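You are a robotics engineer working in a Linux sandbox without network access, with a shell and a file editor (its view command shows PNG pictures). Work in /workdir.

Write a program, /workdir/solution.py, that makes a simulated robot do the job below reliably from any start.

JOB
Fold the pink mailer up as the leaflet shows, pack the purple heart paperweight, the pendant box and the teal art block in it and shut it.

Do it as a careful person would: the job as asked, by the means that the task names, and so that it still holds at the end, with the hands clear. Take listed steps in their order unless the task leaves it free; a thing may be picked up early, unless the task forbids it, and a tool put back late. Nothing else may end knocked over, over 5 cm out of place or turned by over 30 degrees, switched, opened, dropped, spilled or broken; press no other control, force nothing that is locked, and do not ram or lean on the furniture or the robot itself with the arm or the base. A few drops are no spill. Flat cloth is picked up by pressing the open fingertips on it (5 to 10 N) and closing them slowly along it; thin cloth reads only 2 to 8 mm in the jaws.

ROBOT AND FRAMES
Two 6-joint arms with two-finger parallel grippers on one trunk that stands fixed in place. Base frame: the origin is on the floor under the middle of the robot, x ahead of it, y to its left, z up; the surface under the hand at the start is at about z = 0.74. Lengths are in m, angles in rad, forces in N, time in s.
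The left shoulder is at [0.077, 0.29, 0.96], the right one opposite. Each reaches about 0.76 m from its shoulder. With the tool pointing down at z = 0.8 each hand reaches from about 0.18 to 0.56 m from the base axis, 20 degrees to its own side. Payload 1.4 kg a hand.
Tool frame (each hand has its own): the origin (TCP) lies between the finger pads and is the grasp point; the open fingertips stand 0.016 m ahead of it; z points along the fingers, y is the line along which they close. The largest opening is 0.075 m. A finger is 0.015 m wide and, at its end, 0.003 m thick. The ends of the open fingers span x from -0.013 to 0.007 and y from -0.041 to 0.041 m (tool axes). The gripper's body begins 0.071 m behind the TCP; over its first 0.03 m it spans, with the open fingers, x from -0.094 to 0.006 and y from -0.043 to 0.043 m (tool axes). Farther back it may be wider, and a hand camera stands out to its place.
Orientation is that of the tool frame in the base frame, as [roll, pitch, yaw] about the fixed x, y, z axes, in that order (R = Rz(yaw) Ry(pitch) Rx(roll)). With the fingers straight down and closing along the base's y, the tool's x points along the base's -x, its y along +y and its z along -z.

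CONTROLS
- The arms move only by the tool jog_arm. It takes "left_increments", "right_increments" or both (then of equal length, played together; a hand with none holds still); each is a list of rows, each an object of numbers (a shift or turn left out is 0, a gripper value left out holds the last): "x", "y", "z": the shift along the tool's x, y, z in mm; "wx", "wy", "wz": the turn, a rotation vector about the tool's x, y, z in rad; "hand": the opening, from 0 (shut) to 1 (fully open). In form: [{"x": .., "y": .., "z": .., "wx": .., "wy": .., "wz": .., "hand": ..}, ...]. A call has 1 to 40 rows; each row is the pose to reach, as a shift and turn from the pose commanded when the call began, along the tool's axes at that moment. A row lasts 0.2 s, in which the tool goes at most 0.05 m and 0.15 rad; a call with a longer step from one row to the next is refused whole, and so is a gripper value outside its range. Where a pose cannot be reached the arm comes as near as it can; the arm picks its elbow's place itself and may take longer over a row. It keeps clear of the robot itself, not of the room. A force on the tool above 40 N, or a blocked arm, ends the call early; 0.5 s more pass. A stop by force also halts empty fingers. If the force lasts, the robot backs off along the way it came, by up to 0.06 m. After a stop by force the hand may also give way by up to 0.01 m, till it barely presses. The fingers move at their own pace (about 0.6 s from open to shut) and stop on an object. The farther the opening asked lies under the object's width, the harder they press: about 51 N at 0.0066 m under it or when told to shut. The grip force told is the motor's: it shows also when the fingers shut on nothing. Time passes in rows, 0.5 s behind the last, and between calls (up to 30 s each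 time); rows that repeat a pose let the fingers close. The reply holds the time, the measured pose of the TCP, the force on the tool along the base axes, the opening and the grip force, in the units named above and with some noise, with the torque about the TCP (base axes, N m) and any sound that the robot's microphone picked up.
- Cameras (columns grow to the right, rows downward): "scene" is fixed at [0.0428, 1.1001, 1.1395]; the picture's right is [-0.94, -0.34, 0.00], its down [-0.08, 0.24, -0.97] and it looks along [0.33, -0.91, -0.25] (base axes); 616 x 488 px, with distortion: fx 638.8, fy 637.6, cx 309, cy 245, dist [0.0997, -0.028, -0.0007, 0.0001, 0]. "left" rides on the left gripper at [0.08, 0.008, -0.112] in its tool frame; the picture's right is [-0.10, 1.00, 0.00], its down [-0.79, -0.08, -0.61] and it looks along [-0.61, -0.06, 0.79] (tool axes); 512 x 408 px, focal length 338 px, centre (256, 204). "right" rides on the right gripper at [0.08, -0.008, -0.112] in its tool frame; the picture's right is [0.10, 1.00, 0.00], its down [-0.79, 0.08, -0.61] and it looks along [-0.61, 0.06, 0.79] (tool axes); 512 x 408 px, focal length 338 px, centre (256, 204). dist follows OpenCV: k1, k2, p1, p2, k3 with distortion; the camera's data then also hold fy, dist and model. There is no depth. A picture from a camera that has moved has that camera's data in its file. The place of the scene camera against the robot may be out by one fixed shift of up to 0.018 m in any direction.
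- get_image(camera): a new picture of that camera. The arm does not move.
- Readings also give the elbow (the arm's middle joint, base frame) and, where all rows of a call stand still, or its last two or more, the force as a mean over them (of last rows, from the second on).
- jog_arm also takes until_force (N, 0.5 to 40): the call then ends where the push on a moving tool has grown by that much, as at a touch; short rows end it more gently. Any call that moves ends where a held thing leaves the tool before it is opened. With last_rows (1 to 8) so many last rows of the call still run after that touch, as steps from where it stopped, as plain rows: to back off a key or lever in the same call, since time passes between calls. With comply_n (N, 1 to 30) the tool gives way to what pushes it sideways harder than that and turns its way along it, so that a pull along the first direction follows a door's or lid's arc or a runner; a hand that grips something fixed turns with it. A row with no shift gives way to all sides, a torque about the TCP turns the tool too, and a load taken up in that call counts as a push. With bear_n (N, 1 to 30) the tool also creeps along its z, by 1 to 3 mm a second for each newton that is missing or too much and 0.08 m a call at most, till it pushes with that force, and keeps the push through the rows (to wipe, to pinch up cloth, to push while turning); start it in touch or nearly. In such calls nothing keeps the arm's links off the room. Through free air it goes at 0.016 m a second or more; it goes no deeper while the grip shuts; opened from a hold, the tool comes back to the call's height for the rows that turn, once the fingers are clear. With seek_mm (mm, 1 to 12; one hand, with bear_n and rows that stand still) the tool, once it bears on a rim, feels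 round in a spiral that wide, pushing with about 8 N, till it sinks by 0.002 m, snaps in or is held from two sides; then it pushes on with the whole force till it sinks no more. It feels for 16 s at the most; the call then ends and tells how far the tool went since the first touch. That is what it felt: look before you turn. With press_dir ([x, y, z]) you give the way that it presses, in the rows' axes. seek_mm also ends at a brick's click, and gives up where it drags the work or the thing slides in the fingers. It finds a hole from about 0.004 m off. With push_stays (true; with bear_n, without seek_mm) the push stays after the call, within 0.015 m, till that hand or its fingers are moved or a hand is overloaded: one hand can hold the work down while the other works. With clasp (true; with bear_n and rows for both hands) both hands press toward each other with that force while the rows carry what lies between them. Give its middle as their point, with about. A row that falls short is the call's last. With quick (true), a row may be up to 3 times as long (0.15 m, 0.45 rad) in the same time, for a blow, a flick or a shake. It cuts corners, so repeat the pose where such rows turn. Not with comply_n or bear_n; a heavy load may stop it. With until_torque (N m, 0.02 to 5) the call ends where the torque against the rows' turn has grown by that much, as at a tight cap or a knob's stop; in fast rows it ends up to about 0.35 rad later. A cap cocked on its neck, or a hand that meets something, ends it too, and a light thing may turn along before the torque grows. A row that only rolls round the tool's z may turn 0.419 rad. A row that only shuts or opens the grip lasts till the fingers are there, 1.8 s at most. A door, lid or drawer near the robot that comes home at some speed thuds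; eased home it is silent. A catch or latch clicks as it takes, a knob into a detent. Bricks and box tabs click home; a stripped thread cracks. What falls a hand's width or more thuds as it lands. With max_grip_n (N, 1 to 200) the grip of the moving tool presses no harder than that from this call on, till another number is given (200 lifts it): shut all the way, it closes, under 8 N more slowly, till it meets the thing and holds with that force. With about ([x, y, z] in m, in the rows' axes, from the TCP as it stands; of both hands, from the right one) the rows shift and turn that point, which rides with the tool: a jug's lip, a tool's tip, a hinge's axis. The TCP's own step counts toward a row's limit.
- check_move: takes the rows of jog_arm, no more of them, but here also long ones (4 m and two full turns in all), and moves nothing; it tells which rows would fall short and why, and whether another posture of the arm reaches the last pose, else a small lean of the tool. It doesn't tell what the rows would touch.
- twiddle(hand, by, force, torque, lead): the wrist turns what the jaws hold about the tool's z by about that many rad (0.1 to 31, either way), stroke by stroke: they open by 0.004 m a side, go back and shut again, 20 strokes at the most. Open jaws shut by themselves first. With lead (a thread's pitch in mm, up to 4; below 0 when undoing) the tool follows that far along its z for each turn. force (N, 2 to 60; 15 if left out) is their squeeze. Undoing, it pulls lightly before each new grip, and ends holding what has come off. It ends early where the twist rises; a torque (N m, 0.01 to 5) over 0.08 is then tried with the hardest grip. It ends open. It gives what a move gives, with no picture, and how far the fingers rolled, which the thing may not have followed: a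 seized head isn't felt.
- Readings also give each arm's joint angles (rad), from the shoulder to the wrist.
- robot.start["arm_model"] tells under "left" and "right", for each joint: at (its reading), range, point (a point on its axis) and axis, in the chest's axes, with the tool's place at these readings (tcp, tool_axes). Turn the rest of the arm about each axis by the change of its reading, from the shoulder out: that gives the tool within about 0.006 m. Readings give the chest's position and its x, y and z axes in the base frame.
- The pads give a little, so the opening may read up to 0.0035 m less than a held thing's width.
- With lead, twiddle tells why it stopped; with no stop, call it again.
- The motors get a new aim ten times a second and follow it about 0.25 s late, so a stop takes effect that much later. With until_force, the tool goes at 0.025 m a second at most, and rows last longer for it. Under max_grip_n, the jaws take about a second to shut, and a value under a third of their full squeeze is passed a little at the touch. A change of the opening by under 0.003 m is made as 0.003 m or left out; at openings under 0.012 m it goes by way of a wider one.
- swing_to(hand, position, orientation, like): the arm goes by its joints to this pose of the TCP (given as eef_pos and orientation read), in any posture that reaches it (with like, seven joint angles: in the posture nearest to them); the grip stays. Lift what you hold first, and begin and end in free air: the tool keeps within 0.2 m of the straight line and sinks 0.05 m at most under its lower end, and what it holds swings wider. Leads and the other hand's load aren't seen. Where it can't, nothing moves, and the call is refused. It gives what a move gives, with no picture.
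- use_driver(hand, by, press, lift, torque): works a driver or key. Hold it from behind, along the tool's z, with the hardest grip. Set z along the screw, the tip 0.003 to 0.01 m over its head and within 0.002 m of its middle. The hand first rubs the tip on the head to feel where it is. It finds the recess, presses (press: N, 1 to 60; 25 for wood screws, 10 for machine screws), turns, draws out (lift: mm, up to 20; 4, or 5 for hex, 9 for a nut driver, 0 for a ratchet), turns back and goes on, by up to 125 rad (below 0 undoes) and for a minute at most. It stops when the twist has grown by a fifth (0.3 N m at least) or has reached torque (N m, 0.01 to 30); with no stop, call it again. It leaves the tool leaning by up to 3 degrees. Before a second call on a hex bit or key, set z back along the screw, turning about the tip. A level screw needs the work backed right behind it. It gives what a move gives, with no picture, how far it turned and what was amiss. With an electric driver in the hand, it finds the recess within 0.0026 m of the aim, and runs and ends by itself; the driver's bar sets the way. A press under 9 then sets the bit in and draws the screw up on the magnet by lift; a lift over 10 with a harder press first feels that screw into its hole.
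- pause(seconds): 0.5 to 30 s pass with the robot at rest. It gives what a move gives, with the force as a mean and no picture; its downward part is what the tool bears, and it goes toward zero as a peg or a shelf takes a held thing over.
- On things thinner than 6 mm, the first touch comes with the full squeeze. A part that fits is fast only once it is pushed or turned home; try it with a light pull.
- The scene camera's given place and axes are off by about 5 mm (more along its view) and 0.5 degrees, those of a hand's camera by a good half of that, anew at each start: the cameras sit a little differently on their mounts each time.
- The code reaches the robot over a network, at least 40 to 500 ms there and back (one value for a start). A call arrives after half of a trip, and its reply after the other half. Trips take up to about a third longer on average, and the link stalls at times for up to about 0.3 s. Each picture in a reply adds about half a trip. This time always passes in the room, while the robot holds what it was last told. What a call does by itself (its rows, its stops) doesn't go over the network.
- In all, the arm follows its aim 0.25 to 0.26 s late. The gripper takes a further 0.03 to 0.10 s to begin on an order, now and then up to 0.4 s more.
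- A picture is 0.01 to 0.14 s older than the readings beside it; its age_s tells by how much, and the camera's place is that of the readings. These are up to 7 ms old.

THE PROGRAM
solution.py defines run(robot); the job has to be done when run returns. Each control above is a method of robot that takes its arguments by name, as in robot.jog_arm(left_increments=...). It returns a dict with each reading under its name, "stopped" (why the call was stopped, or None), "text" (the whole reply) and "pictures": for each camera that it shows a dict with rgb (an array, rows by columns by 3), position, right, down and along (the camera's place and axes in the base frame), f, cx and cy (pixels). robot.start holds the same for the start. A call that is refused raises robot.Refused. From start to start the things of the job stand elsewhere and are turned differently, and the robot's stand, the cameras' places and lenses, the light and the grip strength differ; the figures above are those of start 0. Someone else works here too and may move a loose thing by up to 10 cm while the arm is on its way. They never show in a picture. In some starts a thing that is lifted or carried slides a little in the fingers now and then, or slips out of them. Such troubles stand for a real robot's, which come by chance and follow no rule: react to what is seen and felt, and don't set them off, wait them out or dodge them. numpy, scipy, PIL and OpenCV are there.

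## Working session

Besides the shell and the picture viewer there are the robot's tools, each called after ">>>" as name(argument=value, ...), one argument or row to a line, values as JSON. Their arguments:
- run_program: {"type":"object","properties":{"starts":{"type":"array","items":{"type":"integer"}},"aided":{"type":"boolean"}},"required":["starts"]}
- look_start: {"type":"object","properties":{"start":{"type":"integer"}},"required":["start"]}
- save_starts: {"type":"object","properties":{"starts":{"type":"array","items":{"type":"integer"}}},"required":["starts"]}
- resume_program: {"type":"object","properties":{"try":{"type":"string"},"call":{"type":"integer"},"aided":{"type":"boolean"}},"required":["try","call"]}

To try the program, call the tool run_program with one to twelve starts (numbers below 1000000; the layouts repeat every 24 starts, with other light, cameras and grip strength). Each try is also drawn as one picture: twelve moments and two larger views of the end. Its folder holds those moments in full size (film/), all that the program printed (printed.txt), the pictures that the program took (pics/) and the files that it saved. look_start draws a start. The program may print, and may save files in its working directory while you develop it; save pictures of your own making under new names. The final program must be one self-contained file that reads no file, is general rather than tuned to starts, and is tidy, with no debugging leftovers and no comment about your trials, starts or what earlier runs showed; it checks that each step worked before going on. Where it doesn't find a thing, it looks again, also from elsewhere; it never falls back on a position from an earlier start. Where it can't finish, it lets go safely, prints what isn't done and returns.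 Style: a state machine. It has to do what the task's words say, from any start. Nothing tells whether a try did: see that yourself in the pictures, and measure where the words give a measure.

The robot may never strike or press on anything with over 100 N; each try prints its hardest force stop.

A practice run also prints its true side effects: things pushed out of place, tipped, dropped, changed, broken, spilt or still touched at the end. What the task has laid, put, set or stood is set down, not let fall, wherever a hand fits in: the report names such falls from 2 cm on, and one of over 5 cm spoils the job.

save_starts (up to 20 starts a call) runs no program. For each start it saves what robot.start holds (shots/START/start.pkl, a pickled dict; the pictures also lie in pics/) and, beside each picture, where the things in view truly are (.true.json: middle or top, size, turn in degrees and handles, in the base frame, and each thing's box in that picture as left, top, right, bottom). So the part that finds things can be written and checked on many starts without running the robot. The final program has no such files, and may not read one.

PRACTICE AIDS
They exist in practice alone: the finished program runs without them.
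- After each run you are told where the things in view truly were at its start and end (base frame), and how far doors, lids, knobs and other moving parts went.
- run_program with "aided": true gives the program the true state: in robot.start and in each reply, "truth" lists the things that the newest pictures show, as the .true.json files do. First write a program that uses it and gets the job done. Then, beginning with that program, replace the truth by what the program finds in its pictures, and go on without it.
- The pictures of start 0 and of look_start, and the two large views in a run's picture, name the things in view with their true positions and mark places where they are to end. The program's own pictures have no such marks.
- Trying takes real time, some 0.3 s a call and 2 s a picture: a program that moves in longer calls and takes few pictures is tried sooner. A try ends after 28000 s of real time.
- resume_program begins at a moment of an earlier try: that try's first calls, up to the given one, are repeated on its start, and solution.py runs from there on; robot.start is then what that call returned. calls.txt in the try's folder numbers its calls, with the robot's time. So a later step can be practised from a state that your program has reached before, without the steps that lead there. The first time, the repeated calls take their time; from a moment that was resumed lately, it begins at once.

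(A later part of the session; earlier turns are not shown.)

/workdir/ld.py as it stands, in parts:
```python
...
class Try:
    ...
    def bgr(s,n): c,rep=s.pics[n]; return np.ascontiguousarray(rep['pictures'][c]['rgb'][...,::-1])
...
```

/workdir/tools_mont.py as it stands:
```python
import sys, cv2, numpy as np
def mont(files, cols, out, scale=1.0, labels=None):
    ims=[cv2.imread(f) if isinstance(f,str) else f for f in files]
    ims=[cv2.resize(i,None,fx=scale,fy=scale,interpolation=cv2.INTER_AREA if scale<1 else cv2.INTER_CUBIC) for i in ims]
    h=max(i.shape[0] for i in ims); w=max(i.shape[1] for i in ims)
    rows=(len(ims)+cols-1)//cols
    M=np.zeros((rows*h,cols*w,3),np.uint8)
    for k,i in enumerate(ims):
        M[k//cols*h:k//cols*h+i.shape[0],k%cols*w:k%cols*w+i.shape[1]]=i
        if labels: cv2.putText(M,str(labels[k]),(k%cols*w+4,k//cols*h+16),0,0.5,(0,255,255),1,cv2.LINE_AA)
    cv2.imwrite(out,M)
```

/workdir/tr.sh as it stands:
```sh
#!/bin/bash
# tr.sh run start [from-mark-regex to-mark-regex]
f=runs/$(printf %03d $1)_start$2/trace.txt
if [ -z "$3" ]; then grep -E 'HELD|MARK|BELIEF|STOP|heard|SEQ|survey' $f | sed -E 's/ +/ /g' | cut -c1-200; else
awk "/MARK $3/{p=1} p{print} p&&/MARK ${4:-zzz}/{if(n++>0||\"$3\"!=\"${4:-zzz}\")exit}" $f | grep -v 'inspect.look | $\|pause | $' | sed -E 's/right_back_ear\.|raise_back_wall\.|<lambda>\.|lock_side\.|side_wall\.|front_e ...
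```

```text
truly, parts that move: pink mailer tuck flap turns from 90 (shut) to 0 (open) degrees: -0 at the start, -0 to 118.5 on the way, 88.1 at the end; pink mailer lid turns from 90 (shut) to 0 (open) degrees: -0 at the start, -27.2 to 91.4 on the way, 91.4 at the end; pink mailer left lid wing turns from 90 (shut) to 0 (open) degrees: 0 at the start, 0 to 172 on the way, 96.6 at the end; pink mailer back wall turns from 90 (shut) to 0 (open) degrees: -0 at the start, -0.1 to 91.3 on the way, 91.2 at the end; pink mailer right lid wing turns from 90 (shut) to 0 (open) degrees: 0 at the start, -0.1 to 172 on the way, 96.8 at the end; pink mailer left back ear turns from 90 (shut) to 0 (open) degrees: 0 at the start, 0 to 168.1 on the way, 89.5 at the end; pink mailer right back ear turns from 90 (shut) to 0 (open) degrees: 0 at the start, -0.1 to 151.9 on the way, 89.4 at the end; pink mailer right inner wall turns from 90 (shut) to 0 (open) degrees: 0 at the start, 0 to 112.8 on the way, 84.4 at the end
The mailer is folded, packed and shut.

start 351: the program ran to its end; ended at 974 s after 513 calls; force stops 0; side effects: none; picture: runs/091_start351/film.png
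truly, at the start (base frame, m): pink mailer middle [0.413, -0.051, 0.741], turned -73.0 degrees; purple heart paperweight middle [0.583, 0.202, 0.748], turned 102.0 degrees; pink mailer inside top [0.416, -0.05, 0.743], turned -73.0 degrees; pendant box middle [0.479, 0.229, 0.748], turned 121.0 degrees; teal art block middle [0.504, -0.333, 0.748], turned 84.0 degrees; pink mailer front wall middle [0.336, -0.074, 0.741], turned to 0.0 degrees (shut 90.0, open 0.0); pink mailer right front ear middle [0.368, -0.177, 0.741], turned to -0.0 degrees (shut 90.0, open 0.0); pink mailer right outer wall middle [0.447, -0.164, 0.741], turned to -0.0 degrees (shut 90.0, open 0.0); pink mailer left front ear middle [0.306, 0.029, 0.741], turned to -0.0 degrees (shut 90.0, open 0.0); pink mailer right wall top middle [0.456, -0.195, 0.741], turned to -0.0 degrees (shut 90.0, open 0.0); gold paste cup middle [0.41, 0.49, 0.768], turned -40.0 degrees; pink mailer left outer wall middle [0.379, 0.061, 0.741], turned to -0.0 degrees (shut 90.0, open 0.0); pink mailer right inner wall middle [0.465, -0.225, 0.741], turned to -0.0 degrees (shut 90.0, open 0.0); pink mailer back wall middle [0.49, -0.028, 0.741], turned to -0.0 degrees (shut 90.0, open 0.0); pink mailer right back ear middle [0.519, -0.131, 0.741], turned to 0.0 degrees (shut 90.0, open 0.0); pink mailer left wall top middle [0.369, 0.092, 0.741], turned to -0.0 degrees (shut 90.0, open 0.0)
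truly, at the end (base frame, m): pink mailer left wall top middle [0.429, 0.087, 0.799], turned to 93.9 degrees (shut 90.0, open 0.0); pink mailer right wall top middle [0.43, -0.084, 0.799], turned to 94.9 degrees (shut 90.0, open 0.0); pink mailer left outer wall middle [0.429, 0.09, 0.771], turned to 89.5 degrees (shut 90.0, open 0.0); pink mailer left lid wing middle [0.43, 0.076, 0.776], turned to 98.3 degrees (shut 90.0, open 0.0); pink mailer left inner wall middle [0.429, 0.083, 0.771], turned to 85.4 degrees (shut 90.0, open 0.0); pink mailer right outer wall middle [0.43, -0.087, 0.771], turned to 89.5 degrees (shut 90.0, open 0.0); pink mailer right lid wing middle [0.431, -0.073, 0.776], turned to 97.4 degrees (shut 90.0, open 0.0); pink mailer right inner wall middle [0.43, -0.08, 0.771], turned to 84.4 degrees (shut 90.0, open 0.0); pink mailer lid middle [0.43, 0.002, 0.797], turned to 91.5 degrees (shut 90.0, open 0.0); pink mailer front wall middle [0.378, 0.002, 0.77], turned to 89.2 degrees (shut 90.0, open 0.0); pink mailer tuck flap middle [0.381, 0.002, 0.769], turned to 88.1 degrees (shut 90.0, open 0.0); pink mailer back wall middle [0.481, 0.002, 0.771], turned to 91.2 degrees (shut 90.0, open 0.0); small riser cup middle [0.493, 0.49, 0.76], turned -20.0 degrees
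truly, parts that move: pink mailer front wall turns from 90 (shut) to 0 (open) degrees: 0 at the start, 0 to 142.6 on the way, 89.2 at the end; pink mailer right front ear turns from 90 (shut) to 0 (open) degrees: -0 at the start, -17.4 to 157.9 on the way, 89.4 at the end; pink mailer right outer wall turns from 90 (shut) to 0 (open) degrees: -0 at the start, -0.1 to 90.4 on the way, 89.5 at the end; pink mailer left front ear turns from 90 (shut) to 0 (open) degrees: -0 at the start, -17.4 to 157.6 on the way, 89.4 at the end; pink mailer right wall top turns from 90 (shut) to 0 (open) degrees: -0 at the start, -0 to 95.1 on the way, 94.9 at the end; pink mailer left outer wall turns from 90 (shut) to 0 (open) degrees: -0 at the start, -0 to 90.5 on the way, 89.5 at the end; pink mailer right inner wall turns from 90 (shut) to 0 (open) degrees: -0 at the start, -0 to 111.1 on the way, 84.4 at the end; pink mailer back wall turns from 90 (shut) to 0 (open) degrees: -0 at the start, -0 to 91.3 on the way, 91.2 at the end
The mailer is folded, packed and shut.

start 336: the program ran to its end; ended at 1094 s after 549 calls; force stops 0; side effects: none; picture: runs/091_start336/film.png
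truly, at the start (base frame, m): pink mailer middle [0.405, -0.06, 0.741], turned -68.0 degrees; purple heart paperweight middle [0.484, 0.293, 0.748], turned 101.0 degrees; pink mailer inside top [0.408, -0.058, 0.743], turned -68.0 degrees; pendant box middle [0.691, 0.121, 0.748], turned 87.0 degrees; teal art block middle [0.436, -0.408, 0.748], turned 35.0 degrees; pink mailer left inner wall middle [0.337, 0.109, 0.741], turned to -0.0 degrees (shut 90.0, open 0.0); pink mailer right front ear middle [0.371, -0.189, 0.741], turned to -0.0 degrees (shut 90.0, open 0.0); pink mailer left wall top middle [0.349, 0.08, 0.741], turned to -0.0 degrees (shut 90.0, open 0.0); pink mailer front wall middle [0.33, -0.089, 0.741], turned to 0.0 degrees (shut 90.0, open 0.0); pink mailer left outer wall middle [0.361, 0.05, 0.741], turned to -0.0 degrees (shut 90.0, open 0.0); pink mailer right outer wall middle [0.448, -0.169, 0.741], turned to -0.0 degrees (shut 90.0, open 0.0); pink mailer left front ear middle [0.291, 0.011, 0.741], turned to -0.0 degrees (shut 90.0, open 0.0); pink mailer right wall top middle [0.46, -0.199, 0.741], turned to -0.0 degrees (shut 90.0, open 0.0); pink mailer left back ear middle [0.438, 0.069, 0.741], turned to 0.0 degrees (shut 90.0, open 0.0); pink mailer right inner wall middle [0.472, -0.228, 0.741], turned to -0.0 degrees (shut 90.0, open 0.0); pink mailer right back ear middle [0.518, -0.13, 0.741], turned to 0.0 degrees (shut 90.0, open 0.0)
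truly, at the end (base frame, m): pink mailer left wall top middle [0.432, 0.084, 0.799], turned to 93.6 degrees (shut 90.0, open 0.0); pink mailer right wall top middle [0.422, -0.086, 0.799], turned to 94.8 degrees (shut 90.0, open 0.0); pink mailer left outer wall middle [0.432, 0.088, 0.771], turned to 89.5 degrees (shut 90.0, open 0.0); pink mailer left lid wing middle [0.432, 0.073, 0.776], turned to 99.0 degrees (shut 90.0, open 0.0); pink mailer right outer wall middle [0.422, -0.089, 0.771], turned to 89.5 degrees (shut 90.0, open 0.0); pink mailer right lid wing middle [0.423, -0.075, 0.776], turned to 97.8 degrees (shut 90.0, open 0.0); pink mailer left inner wall middle [0.432, 0.08, 0.771], turned to 85.7 degrees (shut 90.0, open 0.0); pink mailer right inner wall middle [0.422, -0.082, 0.771], turned to 84.4 degrees (shut 90.0, open 0.0); pink mailer lid middle [0.427, -0.001, 0.797], turned to 91.5 degrees (shut 90.0, open 0.0); pink mailer front wall middle [0.375, 0.002, 0.77], turned to 89.3 degrees (shut 90.0, open 0.0); pink mailer tuck flap middle [0.378, 0.002, 0.769], turned to 88.1 degrees (shut 90.0, open 0.0); pink mailer back wall middle [0.478, -0.004, 0.771], turned to 91.2 degrees (shut 90.0, open 0.0); gold paste cup middle [0.41, 0.49, 0.768], turned -40.0 degrees; small riser cup middle [0.493, 0.49, 0.76], turned -20.0 degrees; mailer leaflet middle [0.659, -0.443, 0.873], turned -105.0 degrees
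truly, parts that move: pink mailer left inner wall turns from 90 (shut) to 0 (open) degrees: -0 at the start, -0 to 110.7 on the way, 85.7 at the end; pink mailer right front ear turns from 90 (shut) to 0 (open) degrees: -0 at the start, -24.3 to 158.6 on the way, 89.4 at the end; pink mailer left wall top turns from 90 (shut) to 0 (open) degrees: -0 at the start, -0 to 95.2 on the way, 93.6 at the end; pink mailer front wall turns from 90 (shut) to 0 (open) degrees: 0 at the start, 0 to 145.1 on the way, 89.3 at the end; pink mailer left outer wall turns from 90 (shut) to 0 (open) degrees: -0 at the start, -0 to 90.3 on the way, 89.5 at the end; pink mailer right outer wall turns from 90 (shut) to 0 (open) degrees: -0 at the start, -0.1 to 90.3 on the way, 89.5 at the end; pink mailer left front ear turns from 90 (shut) to 0 (open) degrees: -0 at the start, -24.3 to 157.6 on the way, 89.4 at the end; pink mailer right wall top turns from 90 (shut) to 0 (open) degrees: -0 at the start, -0 to 95.2 on the way, 94.8 at the end
Trying to move the pendant box out of the way: the pendant box is not between the fingers
STOP 438 pack.carry._dsd.set_down stopped in row 6 (right hand): the force on the tool changed by as much as was asked; the 
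The mailer is folded, packed and shut.

start 337: the program ran to its end; ended at 1188 s after 684 calls; force stops 0; side effects: none; picture: runs/091_start337/film.png
truly, at the start (base frame, m): pink mailer middle [0.47, -0.022, 0.741], turned -97.0 degrees; purple heart paperweight middle [0.373, 0.234, 0.748], turned 162.0 degrees; pink mailer inside top [0.474, -0.023, 0.743], turned -97.0 degrees; pendant box middle [0.624, 0.162, 0.748], turned 97.0 degrees; teal art block middle [0.36, -0.284, 0.748], turned 119.0 degrees; pink mailer left front ear middle [0.405, 0.094, 0.741], turned to -0.0 degrees (shut 90.0, open 0.0); pink mailer left inner wall middle [0.492, 0.158, 0.741], turned to -0.0 degrees (shut 90.0, open 0.0); pink mailer left wall top middle [0.488, 0.126, 0.741], turned to -0.0 degrees (shut 90.0, open 0.0); pink mailer left outer wall middle [0.484, 0.094, 0.741], turned to -0.0 degrees (shut 90.0, open 0.0); pink mailer right front ear middle [0.378, -0.119, 0.741], turned to -0.0 degrees (shut 90.0, open 0.0); pink mailer front wall middle [0.39, -0.012, 0.741], turned to 0.0 degrees (shut 90.0, open 0.0); pink mailer left back ear middle [0.562, 0.074, 0.741], turned to 0.0 degrees (shut 90.0, open 0.0); pink mailer right outer wall middle [0.455, -0.139, 0.741], turned to -0.0 degrees (shut 90.0, open 0.0); pink mailer right wall top middle [0.451, -0.171, 0.741], turned to -0.0 degrees (shut 90.0, open 0.0); pink mailer right inner wall middle [0.447, -0.202, 0.741], turned to -0.0 degrees (shut 90.0, open 0.0); pink mailer back wall middle [0.55, -0.032, 0.741], turned to -0.0 degrees (shut 90.0, open 0.0)
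truly, at the end (base frame, m): pink mailer middle [0.411, -0.01, 0.741], turned -92.0 degrees; pink mailer left wall top middle [0.414, 0.076, 0.799], turned to 93.3 degrees (shut 90.0, open 0.0); pink mailer right wall top middle [0.408, -0.095, 0.799], turned to 94.8 degrees (shut 90.0, open 0.0); pink mailer left outer wall middle [0.414, 0.079, 0.771], turned to 89.5 degrees (shut 90.0, open 0.0); pink mailer left lid wing middle [0.415, 0.065, 0.776], turned to 96.6 degrees (shut 90.0, open 0.0); pink mailer right outer wall middle [0.408, -0.098, 0.771], turned to 89.5 degrees (shut 90.0, open 0.0); pink mailer right lid wing middle [0.41, -0.084, 0.776], turned to 96.8 degrees (shut 90.0, open 0.0); pink mailer left inner wall middle [0.414, 0.072, 0.771], turned to 86.0 degrees (shut 90.0, open 0.0); pink mailer right inner wall middle [0.408, -0.091, 0.771], turned to 84.4 degrees (shut 90.0, open 0.0); pink mailer lid middle [0.412, -0.01, 0.797], turned to 91.4 degrees (shut 90.0, open 0.0); pink mailer front wall middle [0.359, -0.008, 0.77], turned to 89.2 degrees (shut 90.0, open 0.0); pink mailer tuck flap middle [0.362, -0.008, 0.769], turned to 88.2 degrees (shut 90.0, open 0.0); pink mailer back wall middle [0.462, -0.011, 0.771], turned to 91.3 degrees (shut 90.0, open 0.0)
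truly, parts that move: pink mailer left front ear turns from 90 (shut) to 0 (open) degrees: -0 at the start, -21.5 to 158 on the way, 89.4 at the end; pink mailer left inner wall turns from 90 (shut) to 0 (open) degrees: -0 at the start, -0 to 110.2 on the way, 86 at the end; pink mailer left wall top turns from 90 (shut) to 0 (open) degrees: -0 at the start, -0 to 95.1 on the way, 93.3 at the end; pink mailer left outer wall turns from 90 (shut) to 0 (open) degrees: -0 at the start, -0.1 to 90.1 on the way, 89.5 at the end; pink mailer right front ear turns from 90 (shut) to 0 (open) degrees: -0 at the start, -21.5 to 158.3 on the way, 89.4 at the end; pink mailer front wall turns from 90 (shut) to 0 (open) degrees: 0 at the start, 0 to 144.1 on the way, 89.2 at the end; pink mailer left back ear turns from 90 (shut) to 0 (open) degrees: 0 at the start, 0 to 166.7 on the way, 89.5 at the end; pink mailer right outer wall turns from 90 (shut) to 0 (open) degrees: -0 at the start, -0.1 to 90.3 on the way, 89.5 at the end
STOP 344 lock_side.side_wall.seat stopped in row 4 (left hand): the force on the tool changed by as much as was asked; the c
STOP 373 pack_next.pack.carry stopped in row 15 (left hand): the held thing left the tool; the commanded pose is now the
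Trying to pack the three things: stopped in row 15 (left hand): the held thing left the tool; the commanded pose is now the measured one
STOP 486 pack.carry._dsd.set_down stopped in row 5 (right hand): the force on the tool changed by as much as was asked; the 
STOP 490 pack.carry._dsd.set_down stopped in row 5 (right hand): the force on the tool changed by as much as was asked; the 
STOP 494 pack.carry._dsd.set_down stopped in row 6 (right hand): the force on the tool changed by as much as was asked; the 
STOP 498 pack.carry._dsd.set_down stopped in row 5 (right hand): the force on the tool changed by as much as was asked; the 
The mailer is folded, packed and shut.

start 338: the program ran to its end; ended at 993 s after 524 calls; force stops 0; side effects: none; picture: runs/091_start338/film.png
truly, at the start (base frame, m): pink mailer middle [0.328, -0.011, 0.741], turned -105.0 degrees; purple heart paperweight middle [0.401, 0.273, 0.748], turned 40.0 degrees; pink mailer inside top [0.332, -0.012, 0.743], turned -105.0 degrees; pendant box middle [0.573, 0.104, 0.748], turned -58.0 degrees; teal art block middle [0.355, -0.29, 0.748], turned -56.0 degrees; pink mailer right outer wall middle [0.299, -0.125, 0.741], turned to -0.0 degrees (shut 90.0, open 0.0); pink mailer left front ear middle [0.279, 0.112, 0.741], turned to -0.0 degrees (shut 90.0, open 0.0); pink mailer left outer wall middle [0.358, 0.102, 0.741], turned to -0.0 degrees (shut 90.0, open 0.0); pink mailer right wall top middle [0.291, -0.156, 0.741], turned to -0.0 degrees (shut 90.0, open 0.0); pink mailer left wall top middle [0.366, 0.134, 0.741], turned to -0.0 degrees (shut 90.0, open 0.0); pink mailer right back ear middle [0.378, -0.135, 0.741], turned to 0.0 degrees (shut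 90.0, open 0.0); pink mailer right inner wall middle [0.283, -0.187, 0.741], turned to -0.0 degrees (shut 90.0, open 0.0); pink mailer left inner wall middle [0.374, 0.164, 0.741], turned to -0.0 degrees (shut 90.0, open 0.0); pink mailer right front ear middle [0.225, -0.095, 0.741], turned to -0.0 degrees (shut 90.0, open 0.0); pink mailer front wall middle [0.251, 0.009, 0.741], turned to 0.0 degrees (shut 90.0, open 0.0); pink mailer left back ear middle [0.432, 0.073, 0.741], turned to 0.0 degrees (shut 90.0, open 0.0)
truly, at the end (base frame, m): pink mailer left wall top middle [0.431, 0.086, 0.799], turned to 93.9 degrees (shut 90.0, open 0.0); pink mailer right wall top middle [0.422, -0.085, 0.799], turned to 94.9 degrees (shut 90.0, open 0.0); pink mailer left lid wing middle [0.431, 0.074, 0.776], turned to 98.1 degrees (shut 90.0, open 0.0); pink mailer left outer wall middle [0.431, 0.089, 0.771], turned to 89.5 degrees (shut 90.0, open 0.0); pink mailer left inner wall middle [0.431, 0.082, 0.771], turned to 85.4 degrees (shut 90.0, open 0.0); pink mailer right outer wall middle [0.422, -0.088, 0.771], turned to 89.5 degrees (shut 90.0, open 0.0); pink mailer right lid wing middle [0.424, -0.074, 0.776], turned to 97.3 degrees (shut 90.0, open 0.0); pink mailer right inner wall middle [0.422, -0.081, 0.771], turned to 84.4 degrees (shut 90.0, open 0.0); pink mailer lid middle [0.427, 0.0, 0.797], turned to 91.4 degrees (shut 90.0, open 0.0); pink mailer front wall middle [0.375, 0.003, 0.77], turned to 89.2 degrees (shut 90.0, open 0.0); pink mailer tuck flap middle [0.378, 0.003, 0.769], turned to 88.1 degrees (shut 90.0, open 0.0); pink mailer back wall middle [0.477, -0.002, 0.771], turned to 91.2 degrees (shut 90.0, open 0.0); mailer leaflet middle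 [0.548, -0.483, 0.873], turned -96.0 degrees; red paste cup middle [0.476, 0.49, 0.768], turned -90.0 degrees; alcohol dropper middle [0.559, 0.49, 0.789], turned -90.0 degrees
truly, parts that move: pink mailer right outer wall turns from 90 (shut) to 0 (open) degrees: -0 at the start, -0 to 90.4 on the way, 89.5 at the end; pink mailer left front ear turns from 90 (shut) to 0 (open) degrees: -0 at the start, -24.7 to 158.6 on the way, 89.4 at the end; pink mailer left outer wall turns from 90 (shut) to 0 (open) degrees: -0 at the start, -0.5 to 90.4 on the way, 89.5 at the end; pink mailer right wall top turns from 90 (shut) to 0 (open) degrees: -0 at the start, -0 to 95.2 on the way, 94.9 at the end; pink mailer left wall top turns from 90 (shut) to 0 (open) degrees: -0 at the start, -0 to 95.1 on the way, 93.9 at the end; pink mailer right back ear turns from 90 (shut) to 0 (open) degrees: 0 at the start, -0.2 to 151.1 on the way, 89.4 at the end; pink mailer right inner wall turns from 90 (shut) to 0 (open) degrees: -0 at the start, -0 to 111.7 on the way, 84.4 at the end; pink mailer left inner wall turns from 90 (shut) to 0 (open) degrees: -0 at the start, -0 to 111 on the way, 85.4 at the end
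The mailer is folded, packed and shut.

start 339: the program ran to its end; ended at 1183 s after 664 calls; force stops 1, the hardest at 48 N; side effects: none; picture: runs/091_start339/film.png
truly, at the start (base frame, m): pink mailer middle [0.361, 0.044, 0.741], turned -92.0 degrees; purple heart paperweight middle [0.343, 0.293, 0.748], turned 135.0 degrees; pink mailer inside top [0.365, 0.044, 0.743], turned -92.0 degrees; pendant box middle [0.487, 0.288, 0.748], turned 123.0 degrees; teal art block middle [0.431, -0.193, 0.748], turned 40.0 degrees; pink mailer right front ear middle [0.279, -0.061, 0.741], turned to -0.0 degrees (shut 90.0, open 0.0); pink mailer right outer wall middle [0.357, -0.074, 0.741], turned to -0.0 degrees (shut 90.0, open 0.0); pink mailer right wall top middle [0.356, -0.106, 0.741], turned to -0.0 degrees (shut 90.0, open 0.0); pink mailer front wall middle [0.281, 0.046, 0.741], turned to 0.0 degrees (shut 90.0, open 0.0); pink mailer right inner wall middle [0.355, -0.137, 0.741], turned to -0.0 degrees (shut 90.0, open 0.0); pink mailer left inner wall middle [0.367, 0.225, 0.741], turned to -0.0 degrees (shut 90.0, open 0.0); pink mailer left wall top middle [0.366, 0.194, 0.741], turned to -0.0 degrees (shut 90.0, open 0.0); pink mailer left outer wall middle [0.365, 0.161, 0.741], turned to -0.0 degrees (shut 90.0, open 0.0); pink mailer left front ear middle [0.285, 0.154, 0.741], turned to -0.0 degrees (shut 90.0, open 0.0); pink mailer right back ear middle [0.437, -0.066, 0.741], turned to 0.0 degrees (shut 90.0, open 0.0); pink mailer back wall middle [0.442, 0.041, 0.741], turned to -0.0 degrees (shut 90.0, open 0.0)
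truly, at the end (base frame, m): pink mailer left wall top middle [0.416, 0.082, 0.799], turned to 94.4 degrees (shut 90.0, open 0.0); pink mailer right wall top middle [0.411, -0.089, 0.799], turned to 94.9 degrees (shut 90.0, open 0.0); pink mailer left outer wall middle [0.416, 0.085, 0.771], turned to 89.5 degrees (shut 90.0, open 0.0); pink mailer left lid wing middle [0.416, 0.071, 0.776], turned to 96.9 degrees (shut 90.0, open 0.0); pink mailer right outer wall middle [0.411, -0.092, 0.771], turned to 89.5 degrees (shut 90.0, open 0.0); pink mailer left inner wall middle [0.416, 0.078, 0.771], turned to 84.9 degrees (shut 90.0, open 0.0); pink mailer right lid wing middle [0.412, -0.078, 0.776], turned to 96.6 degrees (shut 90.0, open 0.0); pink mailer right inner wall middle [0.411, -0.085, 0.771], turned to 84.4 degrees (shut 90.0, open 0.0); pink mailer lid middle [0.414, -0.004, 0.797], turned to 91.4 degrees (shut 90.0, open 0.0); pink mailer front wall middle [0.361, -0.002, 0.77], turned to 89.2 degrees (shut 90.0, open 0.0); pink mailer tuck flap middle [0.364, -0.002, 0.769], turned to 88.2 degrees (shut 90.0, open 0.0); pink mailer back wall middle [0.464, -0.005, 0.771], turned to 91.3 degrees (shut 90.0, open 0.0); gold paste cup middle [0.36, 0.49, 0.768], turned -40.0 degrees; small riser cup middle [0.443, 0.49, 0.76], turned -20.0 degrees; mailer leaflet middle [0.678, -0.399, 0.873], turned -104.0 degrees; red paste cup middle [0.526, 0.49, 0.768], turned -90.0 degrees
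truly, parts that move: pink mailer right front ear turns from 90 (shut) to 0 (open) degrees: -0 at the start, -24.9 to 158.6 on the way, 89.4 at the end; pink mailer right outer wall turns from 90 (shut) to 0 (open) degrees: -0 at the start, -0 to 90.3 on the way, 89.5 at the end; pink mailer right wall top turns from 90 (shut) to 0 (open) degrees: -0 at the start, -0 to 95.2 on the way, 94.9 at the end; pink mailer front wall turns from 90 (shut) to 0 (open) degrees: 0 at the start, 0 to 145.3 on the way, 89.2 at the end; pink mailer right inner wall turns from 90 (shut) to 0 (open) degrees: -0 at the start, -0 to 110.9 on the way, 84.4 at the end; pink mailer left inner wall turns from 90 (shut) to 0 (open) degrees: -0 at the start, -0 to 110.2 on the way, 84.9 at the end; pink mailer left wall top turns from 90 (shut) to 0 (open) degrees: -0 at the start, -0 to 95.2 on the way, 94.4 at the end; pink mailer left outer wall turns from 90 (shut) to 0 (open) degrees: -0 at the start, -0 to 90.2 on the way, 89.5 at the end
STOP 105 set_aside.carry stopped in row 2 (left hand): the arm was blocked; the commanded pose is now the measured 
STOP 109 set_aside.carry._dsd.set_down stopped in row 1 (left hand): the force on the tool passed its limit at 48 N (the readings
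Trying to move the pendant box out of the way: stopped in row 2 (left hand): the arm was blocked; the commanded pose is now the measured one
STOP 188 set_aside.carry stopped in row 8 (right hand): the held thing left the tool; the commanded pose is now the
Trying to move the teal art block out of the way: stopped in row 8 (right hand): the held thing left the tool; the commanded pose is now the measured one
STOP 453 pack_next.pack.carry stopped in row 17 (left hand): the held thing left the tool; the commanded pose is now the
Trying to pack the three things: stopped in row 17 (left hand): the held thing left the tool; the commanded pose is now the measured one
The mailer is folded, packed and shut.

start 341: the program ran to its end; ended at 1119 s after 591 calls; force stops 0; side effects: none; picture: runs/091_start341/film.png
truly, at the start (base frame, m): pink mailer middle [0.28, 0.03, 0.741], turned -96.0 degrees; purple heart paperweight middle [0.25, 0.289, 0.748], turned 17.0 degrees; pink mailer inside top [0.284, 0.029, 0.743], turned -96.0 degrees; pendant box middle [0.528, 0.16, 0.748], turned -102.0 degrees; teal art block middle [0.398, -0.298, 0.748], turned -91.0 degrees; pink mailer right outer wall middle [0.268, -0.087, 0.741], turned to -0.0 degrees (shut 90.0, open 0.0); pink mailer right wall top middle [0.264, -0.119, 0.741], turned to -0.0 degrees (shut 90.0, open 0.0); pink mailer right inner wall middle [0.261, -0.151, 0.741], turned to -0.0 degrees (shut 90.0, open 0.0); pink mailer right back ear middle [0.347, -0.086, 0.741], turned to 0.0 degrees (shut 90.0, open 0.0); pink mailer left wall top middle [0.297, 0.179, 0.741], turned to -0.0 degrees (shut 90.0, open 0.0); pink mailer left inner wall middle [0.3, 0.21, 0.741],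 turned to -0.0 degrees (shut 90.0, open 0.0); pink mailer left outer wall middle [0.293, 0.146, 0.741], turned to -0.0 degrees (shut 90.0, open 0.0); pink mailer back wall middle [0.361, 0.021, 0.741], turned to -0.0 degrees (shut 90.0, open 0.0); pink mailer front wall middle [0.201, 0.038, 0.741], turned to -0.0 degrees (shut 90.0, open 0.0); pink mailer left front ear middle [0.213, 0.145, 0.741], turned to -0.0 degrees (shut 90.0, open 0.0); pink mailer right lid wing middle [0.428, -0.085, 0.741], turned to 0.0 degrees (shut 90.0, open 0.0)
truly, at the end (base frame, m): pink mailer middle [0.423, -0.013, 0.741], turned -92.0 degrees; purple heart paperweight middle [0.402, 0.016, 0.751], turned -46.0 degrees; pendant box middle [0.444, -0.037, 0.751], turned -1.0 degrees; teal art block middle [0.396, -0.039, 0.751], turned -92.0 degrees; gold paste cup middle [0.31, 0.49, 0.768], turned -40.0 degrees; pink mailer right wall top middle [0.42, -0.098, 0.799], turned to 94.8 degrees (shut 90.0, open 0.0); mailer leaflet middle [0.6, -0.401, 0.873], turned -101.0 degrees; pink mailer right outer wall middle [0.42, -0.102, 0.771], turned to 89.5 degrees (shut 90.0, open 0.0); pink mailer right lid wing middle [0.419, -0.088, 0.784], turned to 97.3 degrees (shut 90.0, open 0.0); pink mailer left wall top middle [0.426, 0.072, 0.799], turned to 93.9 degrees (shut 90.0, open 0.0); pink mailer left outer wall middle [0.426, 0.075, 0.771], turned to 89.5 degrees (shut 90.0, open 0.0); pink mailer left lid wing middle [0.424, 0.061, 0.785], turned to 98.7 degrees (shut 90.0, open 0.0); pink mailer tuck flap middle [0.375, -0.012, 0.785], turned to 95.5 degrees (shut 90.0, open 0.0); pink mailer lid middle [0.425, -0.013, 0.805], turned to 83.1 degrees (shut 90.0, open 0.0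); pink mailer front wall middle [0.371, -0.012, 0.77], turned to 89.4 degrees (shut 90.0, open 0.0)
truly, parts that move: pink mailer right outer wall turns from 90 (shut) to 0 (open) degrees: -0 at the start, -0 to 90.2 on the way, 89.5 at the end; pink mailer right wall top turns from 90 (shut) to 0 (open) degrees: -0 at the start, -0 to 95.2 on the way, 94.8 at the end; pink mailer right inner wall turns from 90 (shut) to 0 (open) degrees: -0 at the start, -0 to 112 on the way, 84.5 at the end; pink mailer right back ear turns from 90 (shut) to 0 (open) degrees: 0 at the start, -0.1 to 147.8 on the way, 89.4 at the end; pink mailer left wall top turns from 90 (shut) to 0 (open) degrees: -0 at the start, -0.1 to 95.7 on the way, 93.9 at the end; pink mailer left inner wall turns from 90 (shut) to 0 (open) degrees: -0 at the start, -0.1 to 110.7 on the way, 85.4 at the end; pink mailer left outer wall turns from 90 (shut) to 0 (open) degrees: -0 at the start, -0 to 90 on the way, 89.5 at the end; pink mailer back wall turns from 90 (shut) to 0 (open) degrees: -0 at the start, -0 to 91.2 on the way, 90.3 at the end
STOP 427 pack.carry._dsd.set_down stopped in row 6 (right hand): the force on the tool changed by as much as was asked; the 
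STOP 521 shut stopped in row 26 (left hand): the held thing left the tool; the commanded pose is now the
Trying to tuck the lid in: the lid jams
Stopped: could not press the lid home. Not done: press the lid home

start 343: the program ran to its end; ended at 949 s after 480 calls; force stops 0; side effects: none; picture: runs/091_start343/film.png
truly, at the start (base frame, m): pink mailer middle [0.345, -0.086, 0.741], turned -71.0 degrees; purple heart paperweight middle [0.322, 0.239, 0.748], turned 148.0 degrees; pink mailer inside top [0.349, -0.085, 0.743], turned -71.0 degrees; pendant box middle [0.508, 0.232, 0.748], turned -10.0 degrees; teal art block middle [0.313, -0.304, 0.748], turned -143.0 degrees; pink mailer left inner wall middle [0.286, 0.086, 0.741], turned to -0.0 degrees (shut 90.0, open 0.0); pink mailer left wall top middle [0.296, 0.056, 0.741], turned to -0.0 degrees (shut 90.0, open 0.0); pink mailer left outer wall middle [0.307, 0.025, 0.741], turned to -0.0 degrees (shut 90.0, open 0.0); pink mailer left back ear middle [0.385, 0.041, 0.741], turned to 0.0 degrees (shut 90.0, open 0.0); pink mailer front wall middle [0.269, -0.112, 0.741], turned to 0.0 degrees (shut 90.0, open 0.0); pink mailer right front ear middle [0.305, -0.213, 0.741], turned to -0.0 degrees (shut 90.0, open 0.0); pink mailer left front ear middle [0.235, -0.01, 0.741], turned to -0.0 degrees (shut 90.0, open 0.0); pink mailer right outer wall middle [0.383, -0.197, 0.741], turned to -0.0 degrees (shut 90.0, open 0.0); pink mailer left lid wing middle [0.464, 0.059, 0.741], turned to 0.0 degrees (shut 90.0, open 0.0); pink mailer right wall top middle [0.394, -0.228, 0.741], turned to -0.0 degrees (shut 90.0, open 0.0); pink mailer back wall middle [0.421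, -0.06, 0.741], turned to -0.0 degrees (shut 90.0, open 0.0)
truly, at the end (base frame, m): pink mailer left wall top middle [0.418, 0.089, 0.799], turned to 94.1 degrees (shut 90.0, open 0.0); pink mailer right wall top middle [0.418, -0.081, 0.799], turned to 94.8 degrees (shut 90.0, open 0.0); pink mailer left outer wall middle [0.419, 0.093, 0.771], turned to 89.5 degrees (shut 90.0, open 0.0); pink mailer left lid wing middle [0.419, 0.079, 0.776], turned to 95.9 degrees (shut 90.0, open 0.0); pink mailer left inner wall middle [0.418, 0.085, 0.771], turned to 85.2 degrees (shut 90.0, open 0.0); pink mailer right outer wall middle [0.418, -0.085, 0.771], turned to 89.5 degrees (shut 90.0, open 0.0); pink mailer right lid wing middle [0.419, -0.071, 0.776], turned to 96.0 degrees (shut 90.0, open 0.0); pink mailer right inner wall middle [0.418, -0.077, 0.771], turned to 84.5 degrees (shut 90.0, open 0.0); pink mailer lid middle [0.419, 0.004, 0.797], turned to 91.4 degrees (shut 90.0, open 0.0); pink mailer front wall middle [0.366, 0.004, 0.77], turned to 89.2 degrees (shut 90.0, open 0.0); pink mailer tuck flap middle [0.369, 0.004, 0.769], turned to 88.2 degrees (shut 90.0, open 0.0); pink mailer back wall middle [0.469, 0.004, 0.771], turned to 91.2 degrees (shut 90.0, open 0.0); gold paste cup middle [0.31, 0.44, 0.768], turned -40.0 degrees; small riser cup middle [0.393, 0.44, 0.76], turned -20.0 degrees; alcohol dropper middle [0.559, 0.44, 0.789], turned -90.0 degrees; mailer leaflet middle [0.619, -0.495, 0.873], turned -106.0 degrees
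truly, parts that move: pink mailer left inner wall turns from 90 (shut) to 0 (open) degrees: -0 at the start, -0 to 110.8 on the way, 85.2 at the end; pink mailer left wall top turns from 90 (shut) to 0 (open) degrees: -0 at the start, -0 to 95.2 on the way, 94.1 at the end; pink mailer left outer wall turns from 90 (shut) to 0 (open) degrees: -0 at the start, -0 to 90.3 on the way, 89.5 at the end; pink mailer left back ear turns from 90 (shut) to 0 (open) degrees: 0 at the start, -0.1 to 165.2 on the way, 89.5 at the end; pink mailer front wall turns from 90 (shut) to 0 (open) degrees: 0 at the start, 0 to 145 on the way, 89.2 at the end; pink mailer right front ear turns from 90 (shut) to 0 (open) degrees: -0 at the start, -24 to 159.2 on the way, 89.4 at the end; pink mailer left front ear turns from 90 (shut) to 0 (open) degrees: -0 at the start, -24 to 158 on the way, 89.4 at the end; pink mailer right outer wall turns from 90 (shut) to 0 (open) degrees: -0 at the start, -0 to 90.2 on the way, 89.5 at the end
STOP 281 lock_side.side_wall.seat stopped in row 4 (left hand): the force on the tool changed by as much as was asked; the c
The mailer is folded, packed and shut.
```

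```bash
cd /workdir; grep -h ^SEQ runs/091_start{341,337,339}/trace.txt; W=190 ./tr.sh 91 341 tuck_lid1 press_lid_home2 | cut -c1-190 | grep -vE "withdraw|renew"; ./py - <<'E'
from ld import *
t=Try(91,341); ns=[n for n in t.pics if n>515][:6]; ims=[]
for n in ns:
    im=t.bgr(n); ims.append(im)
mont(ims,3,'tmp/m1.png',1.1,[str(n) for n in ns])
E
```

```text
SEQ find_mailer find_things_to_pack move_heart move_pendant move_teal slide_mailer front left_back_ear back right_back_ear right_front_ear left_front_ear roll_right_side roll_left_side pack_three_things find_things_to_pack slide_mailer pack_three_things find_things_to_pack pack_three_things find_things_to_pack right_wing left_wing tuck_flap tuck_lid tuck_lid press_lid_home press_lid_home press_lid_home press_lid_home
SEQ find_mailer find_things_to_pack move_heart move_pendant move_teal slide_mailer front left_back_ear back right_back_ear right_front_ear left_front_ear roll_right_side roll_left_side pack_three_things find_things_to_pack pack_three_things find_things_to_pack pack_three_things find_things_to_pack slide_mailer pack_three_things find_things_to_pack pack_three_things find_things_to_pack pack_three_things find_things_to_pack pack_three_things find_things_to_pack slide_mailer right_wing left_wing tuck_flap tuck_lid press_lid_home
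SEQ find_mailer find_things_to_pack move_heart move_pendant find_things_to_pack move_pendant move_teal find_things_to_pack move_teal slide_mailer front left_back_ear back right_back_ear right_front_ear left_front_ear roll_right_side roll_left_side pack_three_things slide_mailer pack_three_things find_things_to_pack pack_three_things find_things_to_pack pack_three_things find_things_to_pack right_wing left_wing tuck_flap tuck_lid press_lid_home
MARK tuck_lid1 515
 516 959 borne_on | |r [ 84 -13 85] d[ 0 -1 1] g61.3/0 F1
 517 960 borne_on | |r [ 85 -14 64] d[ 1 -2 0] g61.3/0 F3
 518 962 borne_on.bear | |r [ 83 -15 64] d[-1 -3 0] g61.3/0 F15
 519 963 borne_on.bear | |r [ 82 -15 64] d[-2 -3 0] g61.3/0 F17
 520 966 shut | |l [ 0 52 188] d[ 0 -2 3] g50.0/0 F1
 521 973 shut purp=(397, 16, 751, -45.0, 0) pend=(439, -35, 751, 0.0, 0) teal=(392, -38, 751, -90.0, 0) | wR=99 lid=55 tuck=110 M=419,-12,-91,t0 STOP stopped in row 26 (left hand): the held 
 524 979 shut purp=(401, 15, 751, -45.0, 0) pend=(444, -37, 751, 1.0, 0) teal=(396, -40, 751, -90.0, 0) | lid=32 tuck=67 M=423,-14,-90,t0 |l [ -1 44 171] d[-1 0 1] g50.8/0 F3
 532 991 inspect.rest | |r [163 -68 215] d[ 1 -2 0] g75.1/0 F1
 533 993 inspect.rest | |l [-169 -66 214] d[-1 0 -1] g74.8/0 F2
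 # BELIEF [412. -13. -90.] lid=30 tuck=66 wingR=96 topL=81 innerL=98 wingL=99 tip=0 [[394, 21, 2, 'P'], [433, -32, -89, 'P'], [386, -30, 0, 'P']] cpu 4
MARK tuck_lid2 535
 536 1002 borne_on | |r [ 83 -13 83] d[-1 -1 -1] g59.9/0 F1
 537 1003 borne_on | |r [ 83 -13 63] d[-1 -1 -1] g59.9/0 F2
 538 1004 borne_on.bear | |r [ 83 -14 63] d[-1 -2 -1] g60.2/1 F13
 539 1006 borne_on.bear | |r [ 82 -15 63] d[-2 -3 -1] g60.2/0 F18
 540 1010 shut | |l [ 2 -5 155] d[ 2 -1 2] g48.9/0 F2
 541 1018 shut | lid=69 tuck=106 |l [ -2 -26 80] d[-2 3 1] g34.8/1 F4
 542 1020 borne_on purp=(407, 16, 751, -47.0, 0) pend=(449, -37, 751, -1.0, 0) teal=(401, -38, 751, -92.0, 0) | lid=67 tuck=104 M=429,-13,-92,t0 |r [134 -32 131] d[ 0 0 -3] g59.9/0 F0
 543 1023 shut purp=(402, 16, 751, -46.0, 0) pend=(444, -37, 751, -1.0, 0) teal=(396, -38, 751, -92.0, 0) | lid=82 tuck=96 M=423,-13,-92,t0 |l [ 6 -42 64] d[ 6 13 9] g68.3/1 F6
 544 1024 shut | |l [ 6 -42 63] d[ 6 13 8] g68.3/1 F7
 545 1026 shut | |l [-73 -63 108] d[ 0 -1 0] g68.0/0 F2
 546 1029 inspect.rest | |r [159 -71 215] d[0 0 0] g75.1/0 F1
 547 1032 inspect.rest | |l [-171 -69 216] d[0 0 1] g75.1/0 F3
 # BELIEF [416. -12. -92.] tuck=97 wingR=122 topL=81 innerL=98 wingL=98 tip=0 [[394, 21, 2, 'P'], [433, -32, -89, 'P'], [386, -30, 0, 'P']] cpu 3
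MARK press_lid_home1 549
 550 1042 press_lid | |l [ -2 -35 96] d[-2 1 4] g0.0/24 F1
 551 1044 press_lid | |l [ -3 -38 71] d[-3 -2 9] g0.0/24 F17
 552 1045 press_lid.bear | |l [ -4 -38 70] d[-4 -2 8] g0.0/24 F26
 553 1046 press_lid.bear | |l [ -3 -37 70] d[-3 -1 8] g0.0/23 F20
 554 1048 press_lid | |l [ -1 -35 109] d[-1 1 -3] g0.0/23 F1
 555 1049 inspect.rest | |r [162 -68 215] d[-1 0 0] g75.1/0 F0
 556 1052 inspect.rest | |l [-166 -79 213] d[ 1 1 -2] g75.1/0 F2
 # BELIEF [416. -13. -92.] wingR=122 topL=81 innerL=98 wingL=98 tip=0 [[394, 21, 2, 'P'], [433, -32, -89, 'P'], [386, -30, 0, 'P']] cpu 3
MARK press_lid_home2 558
```

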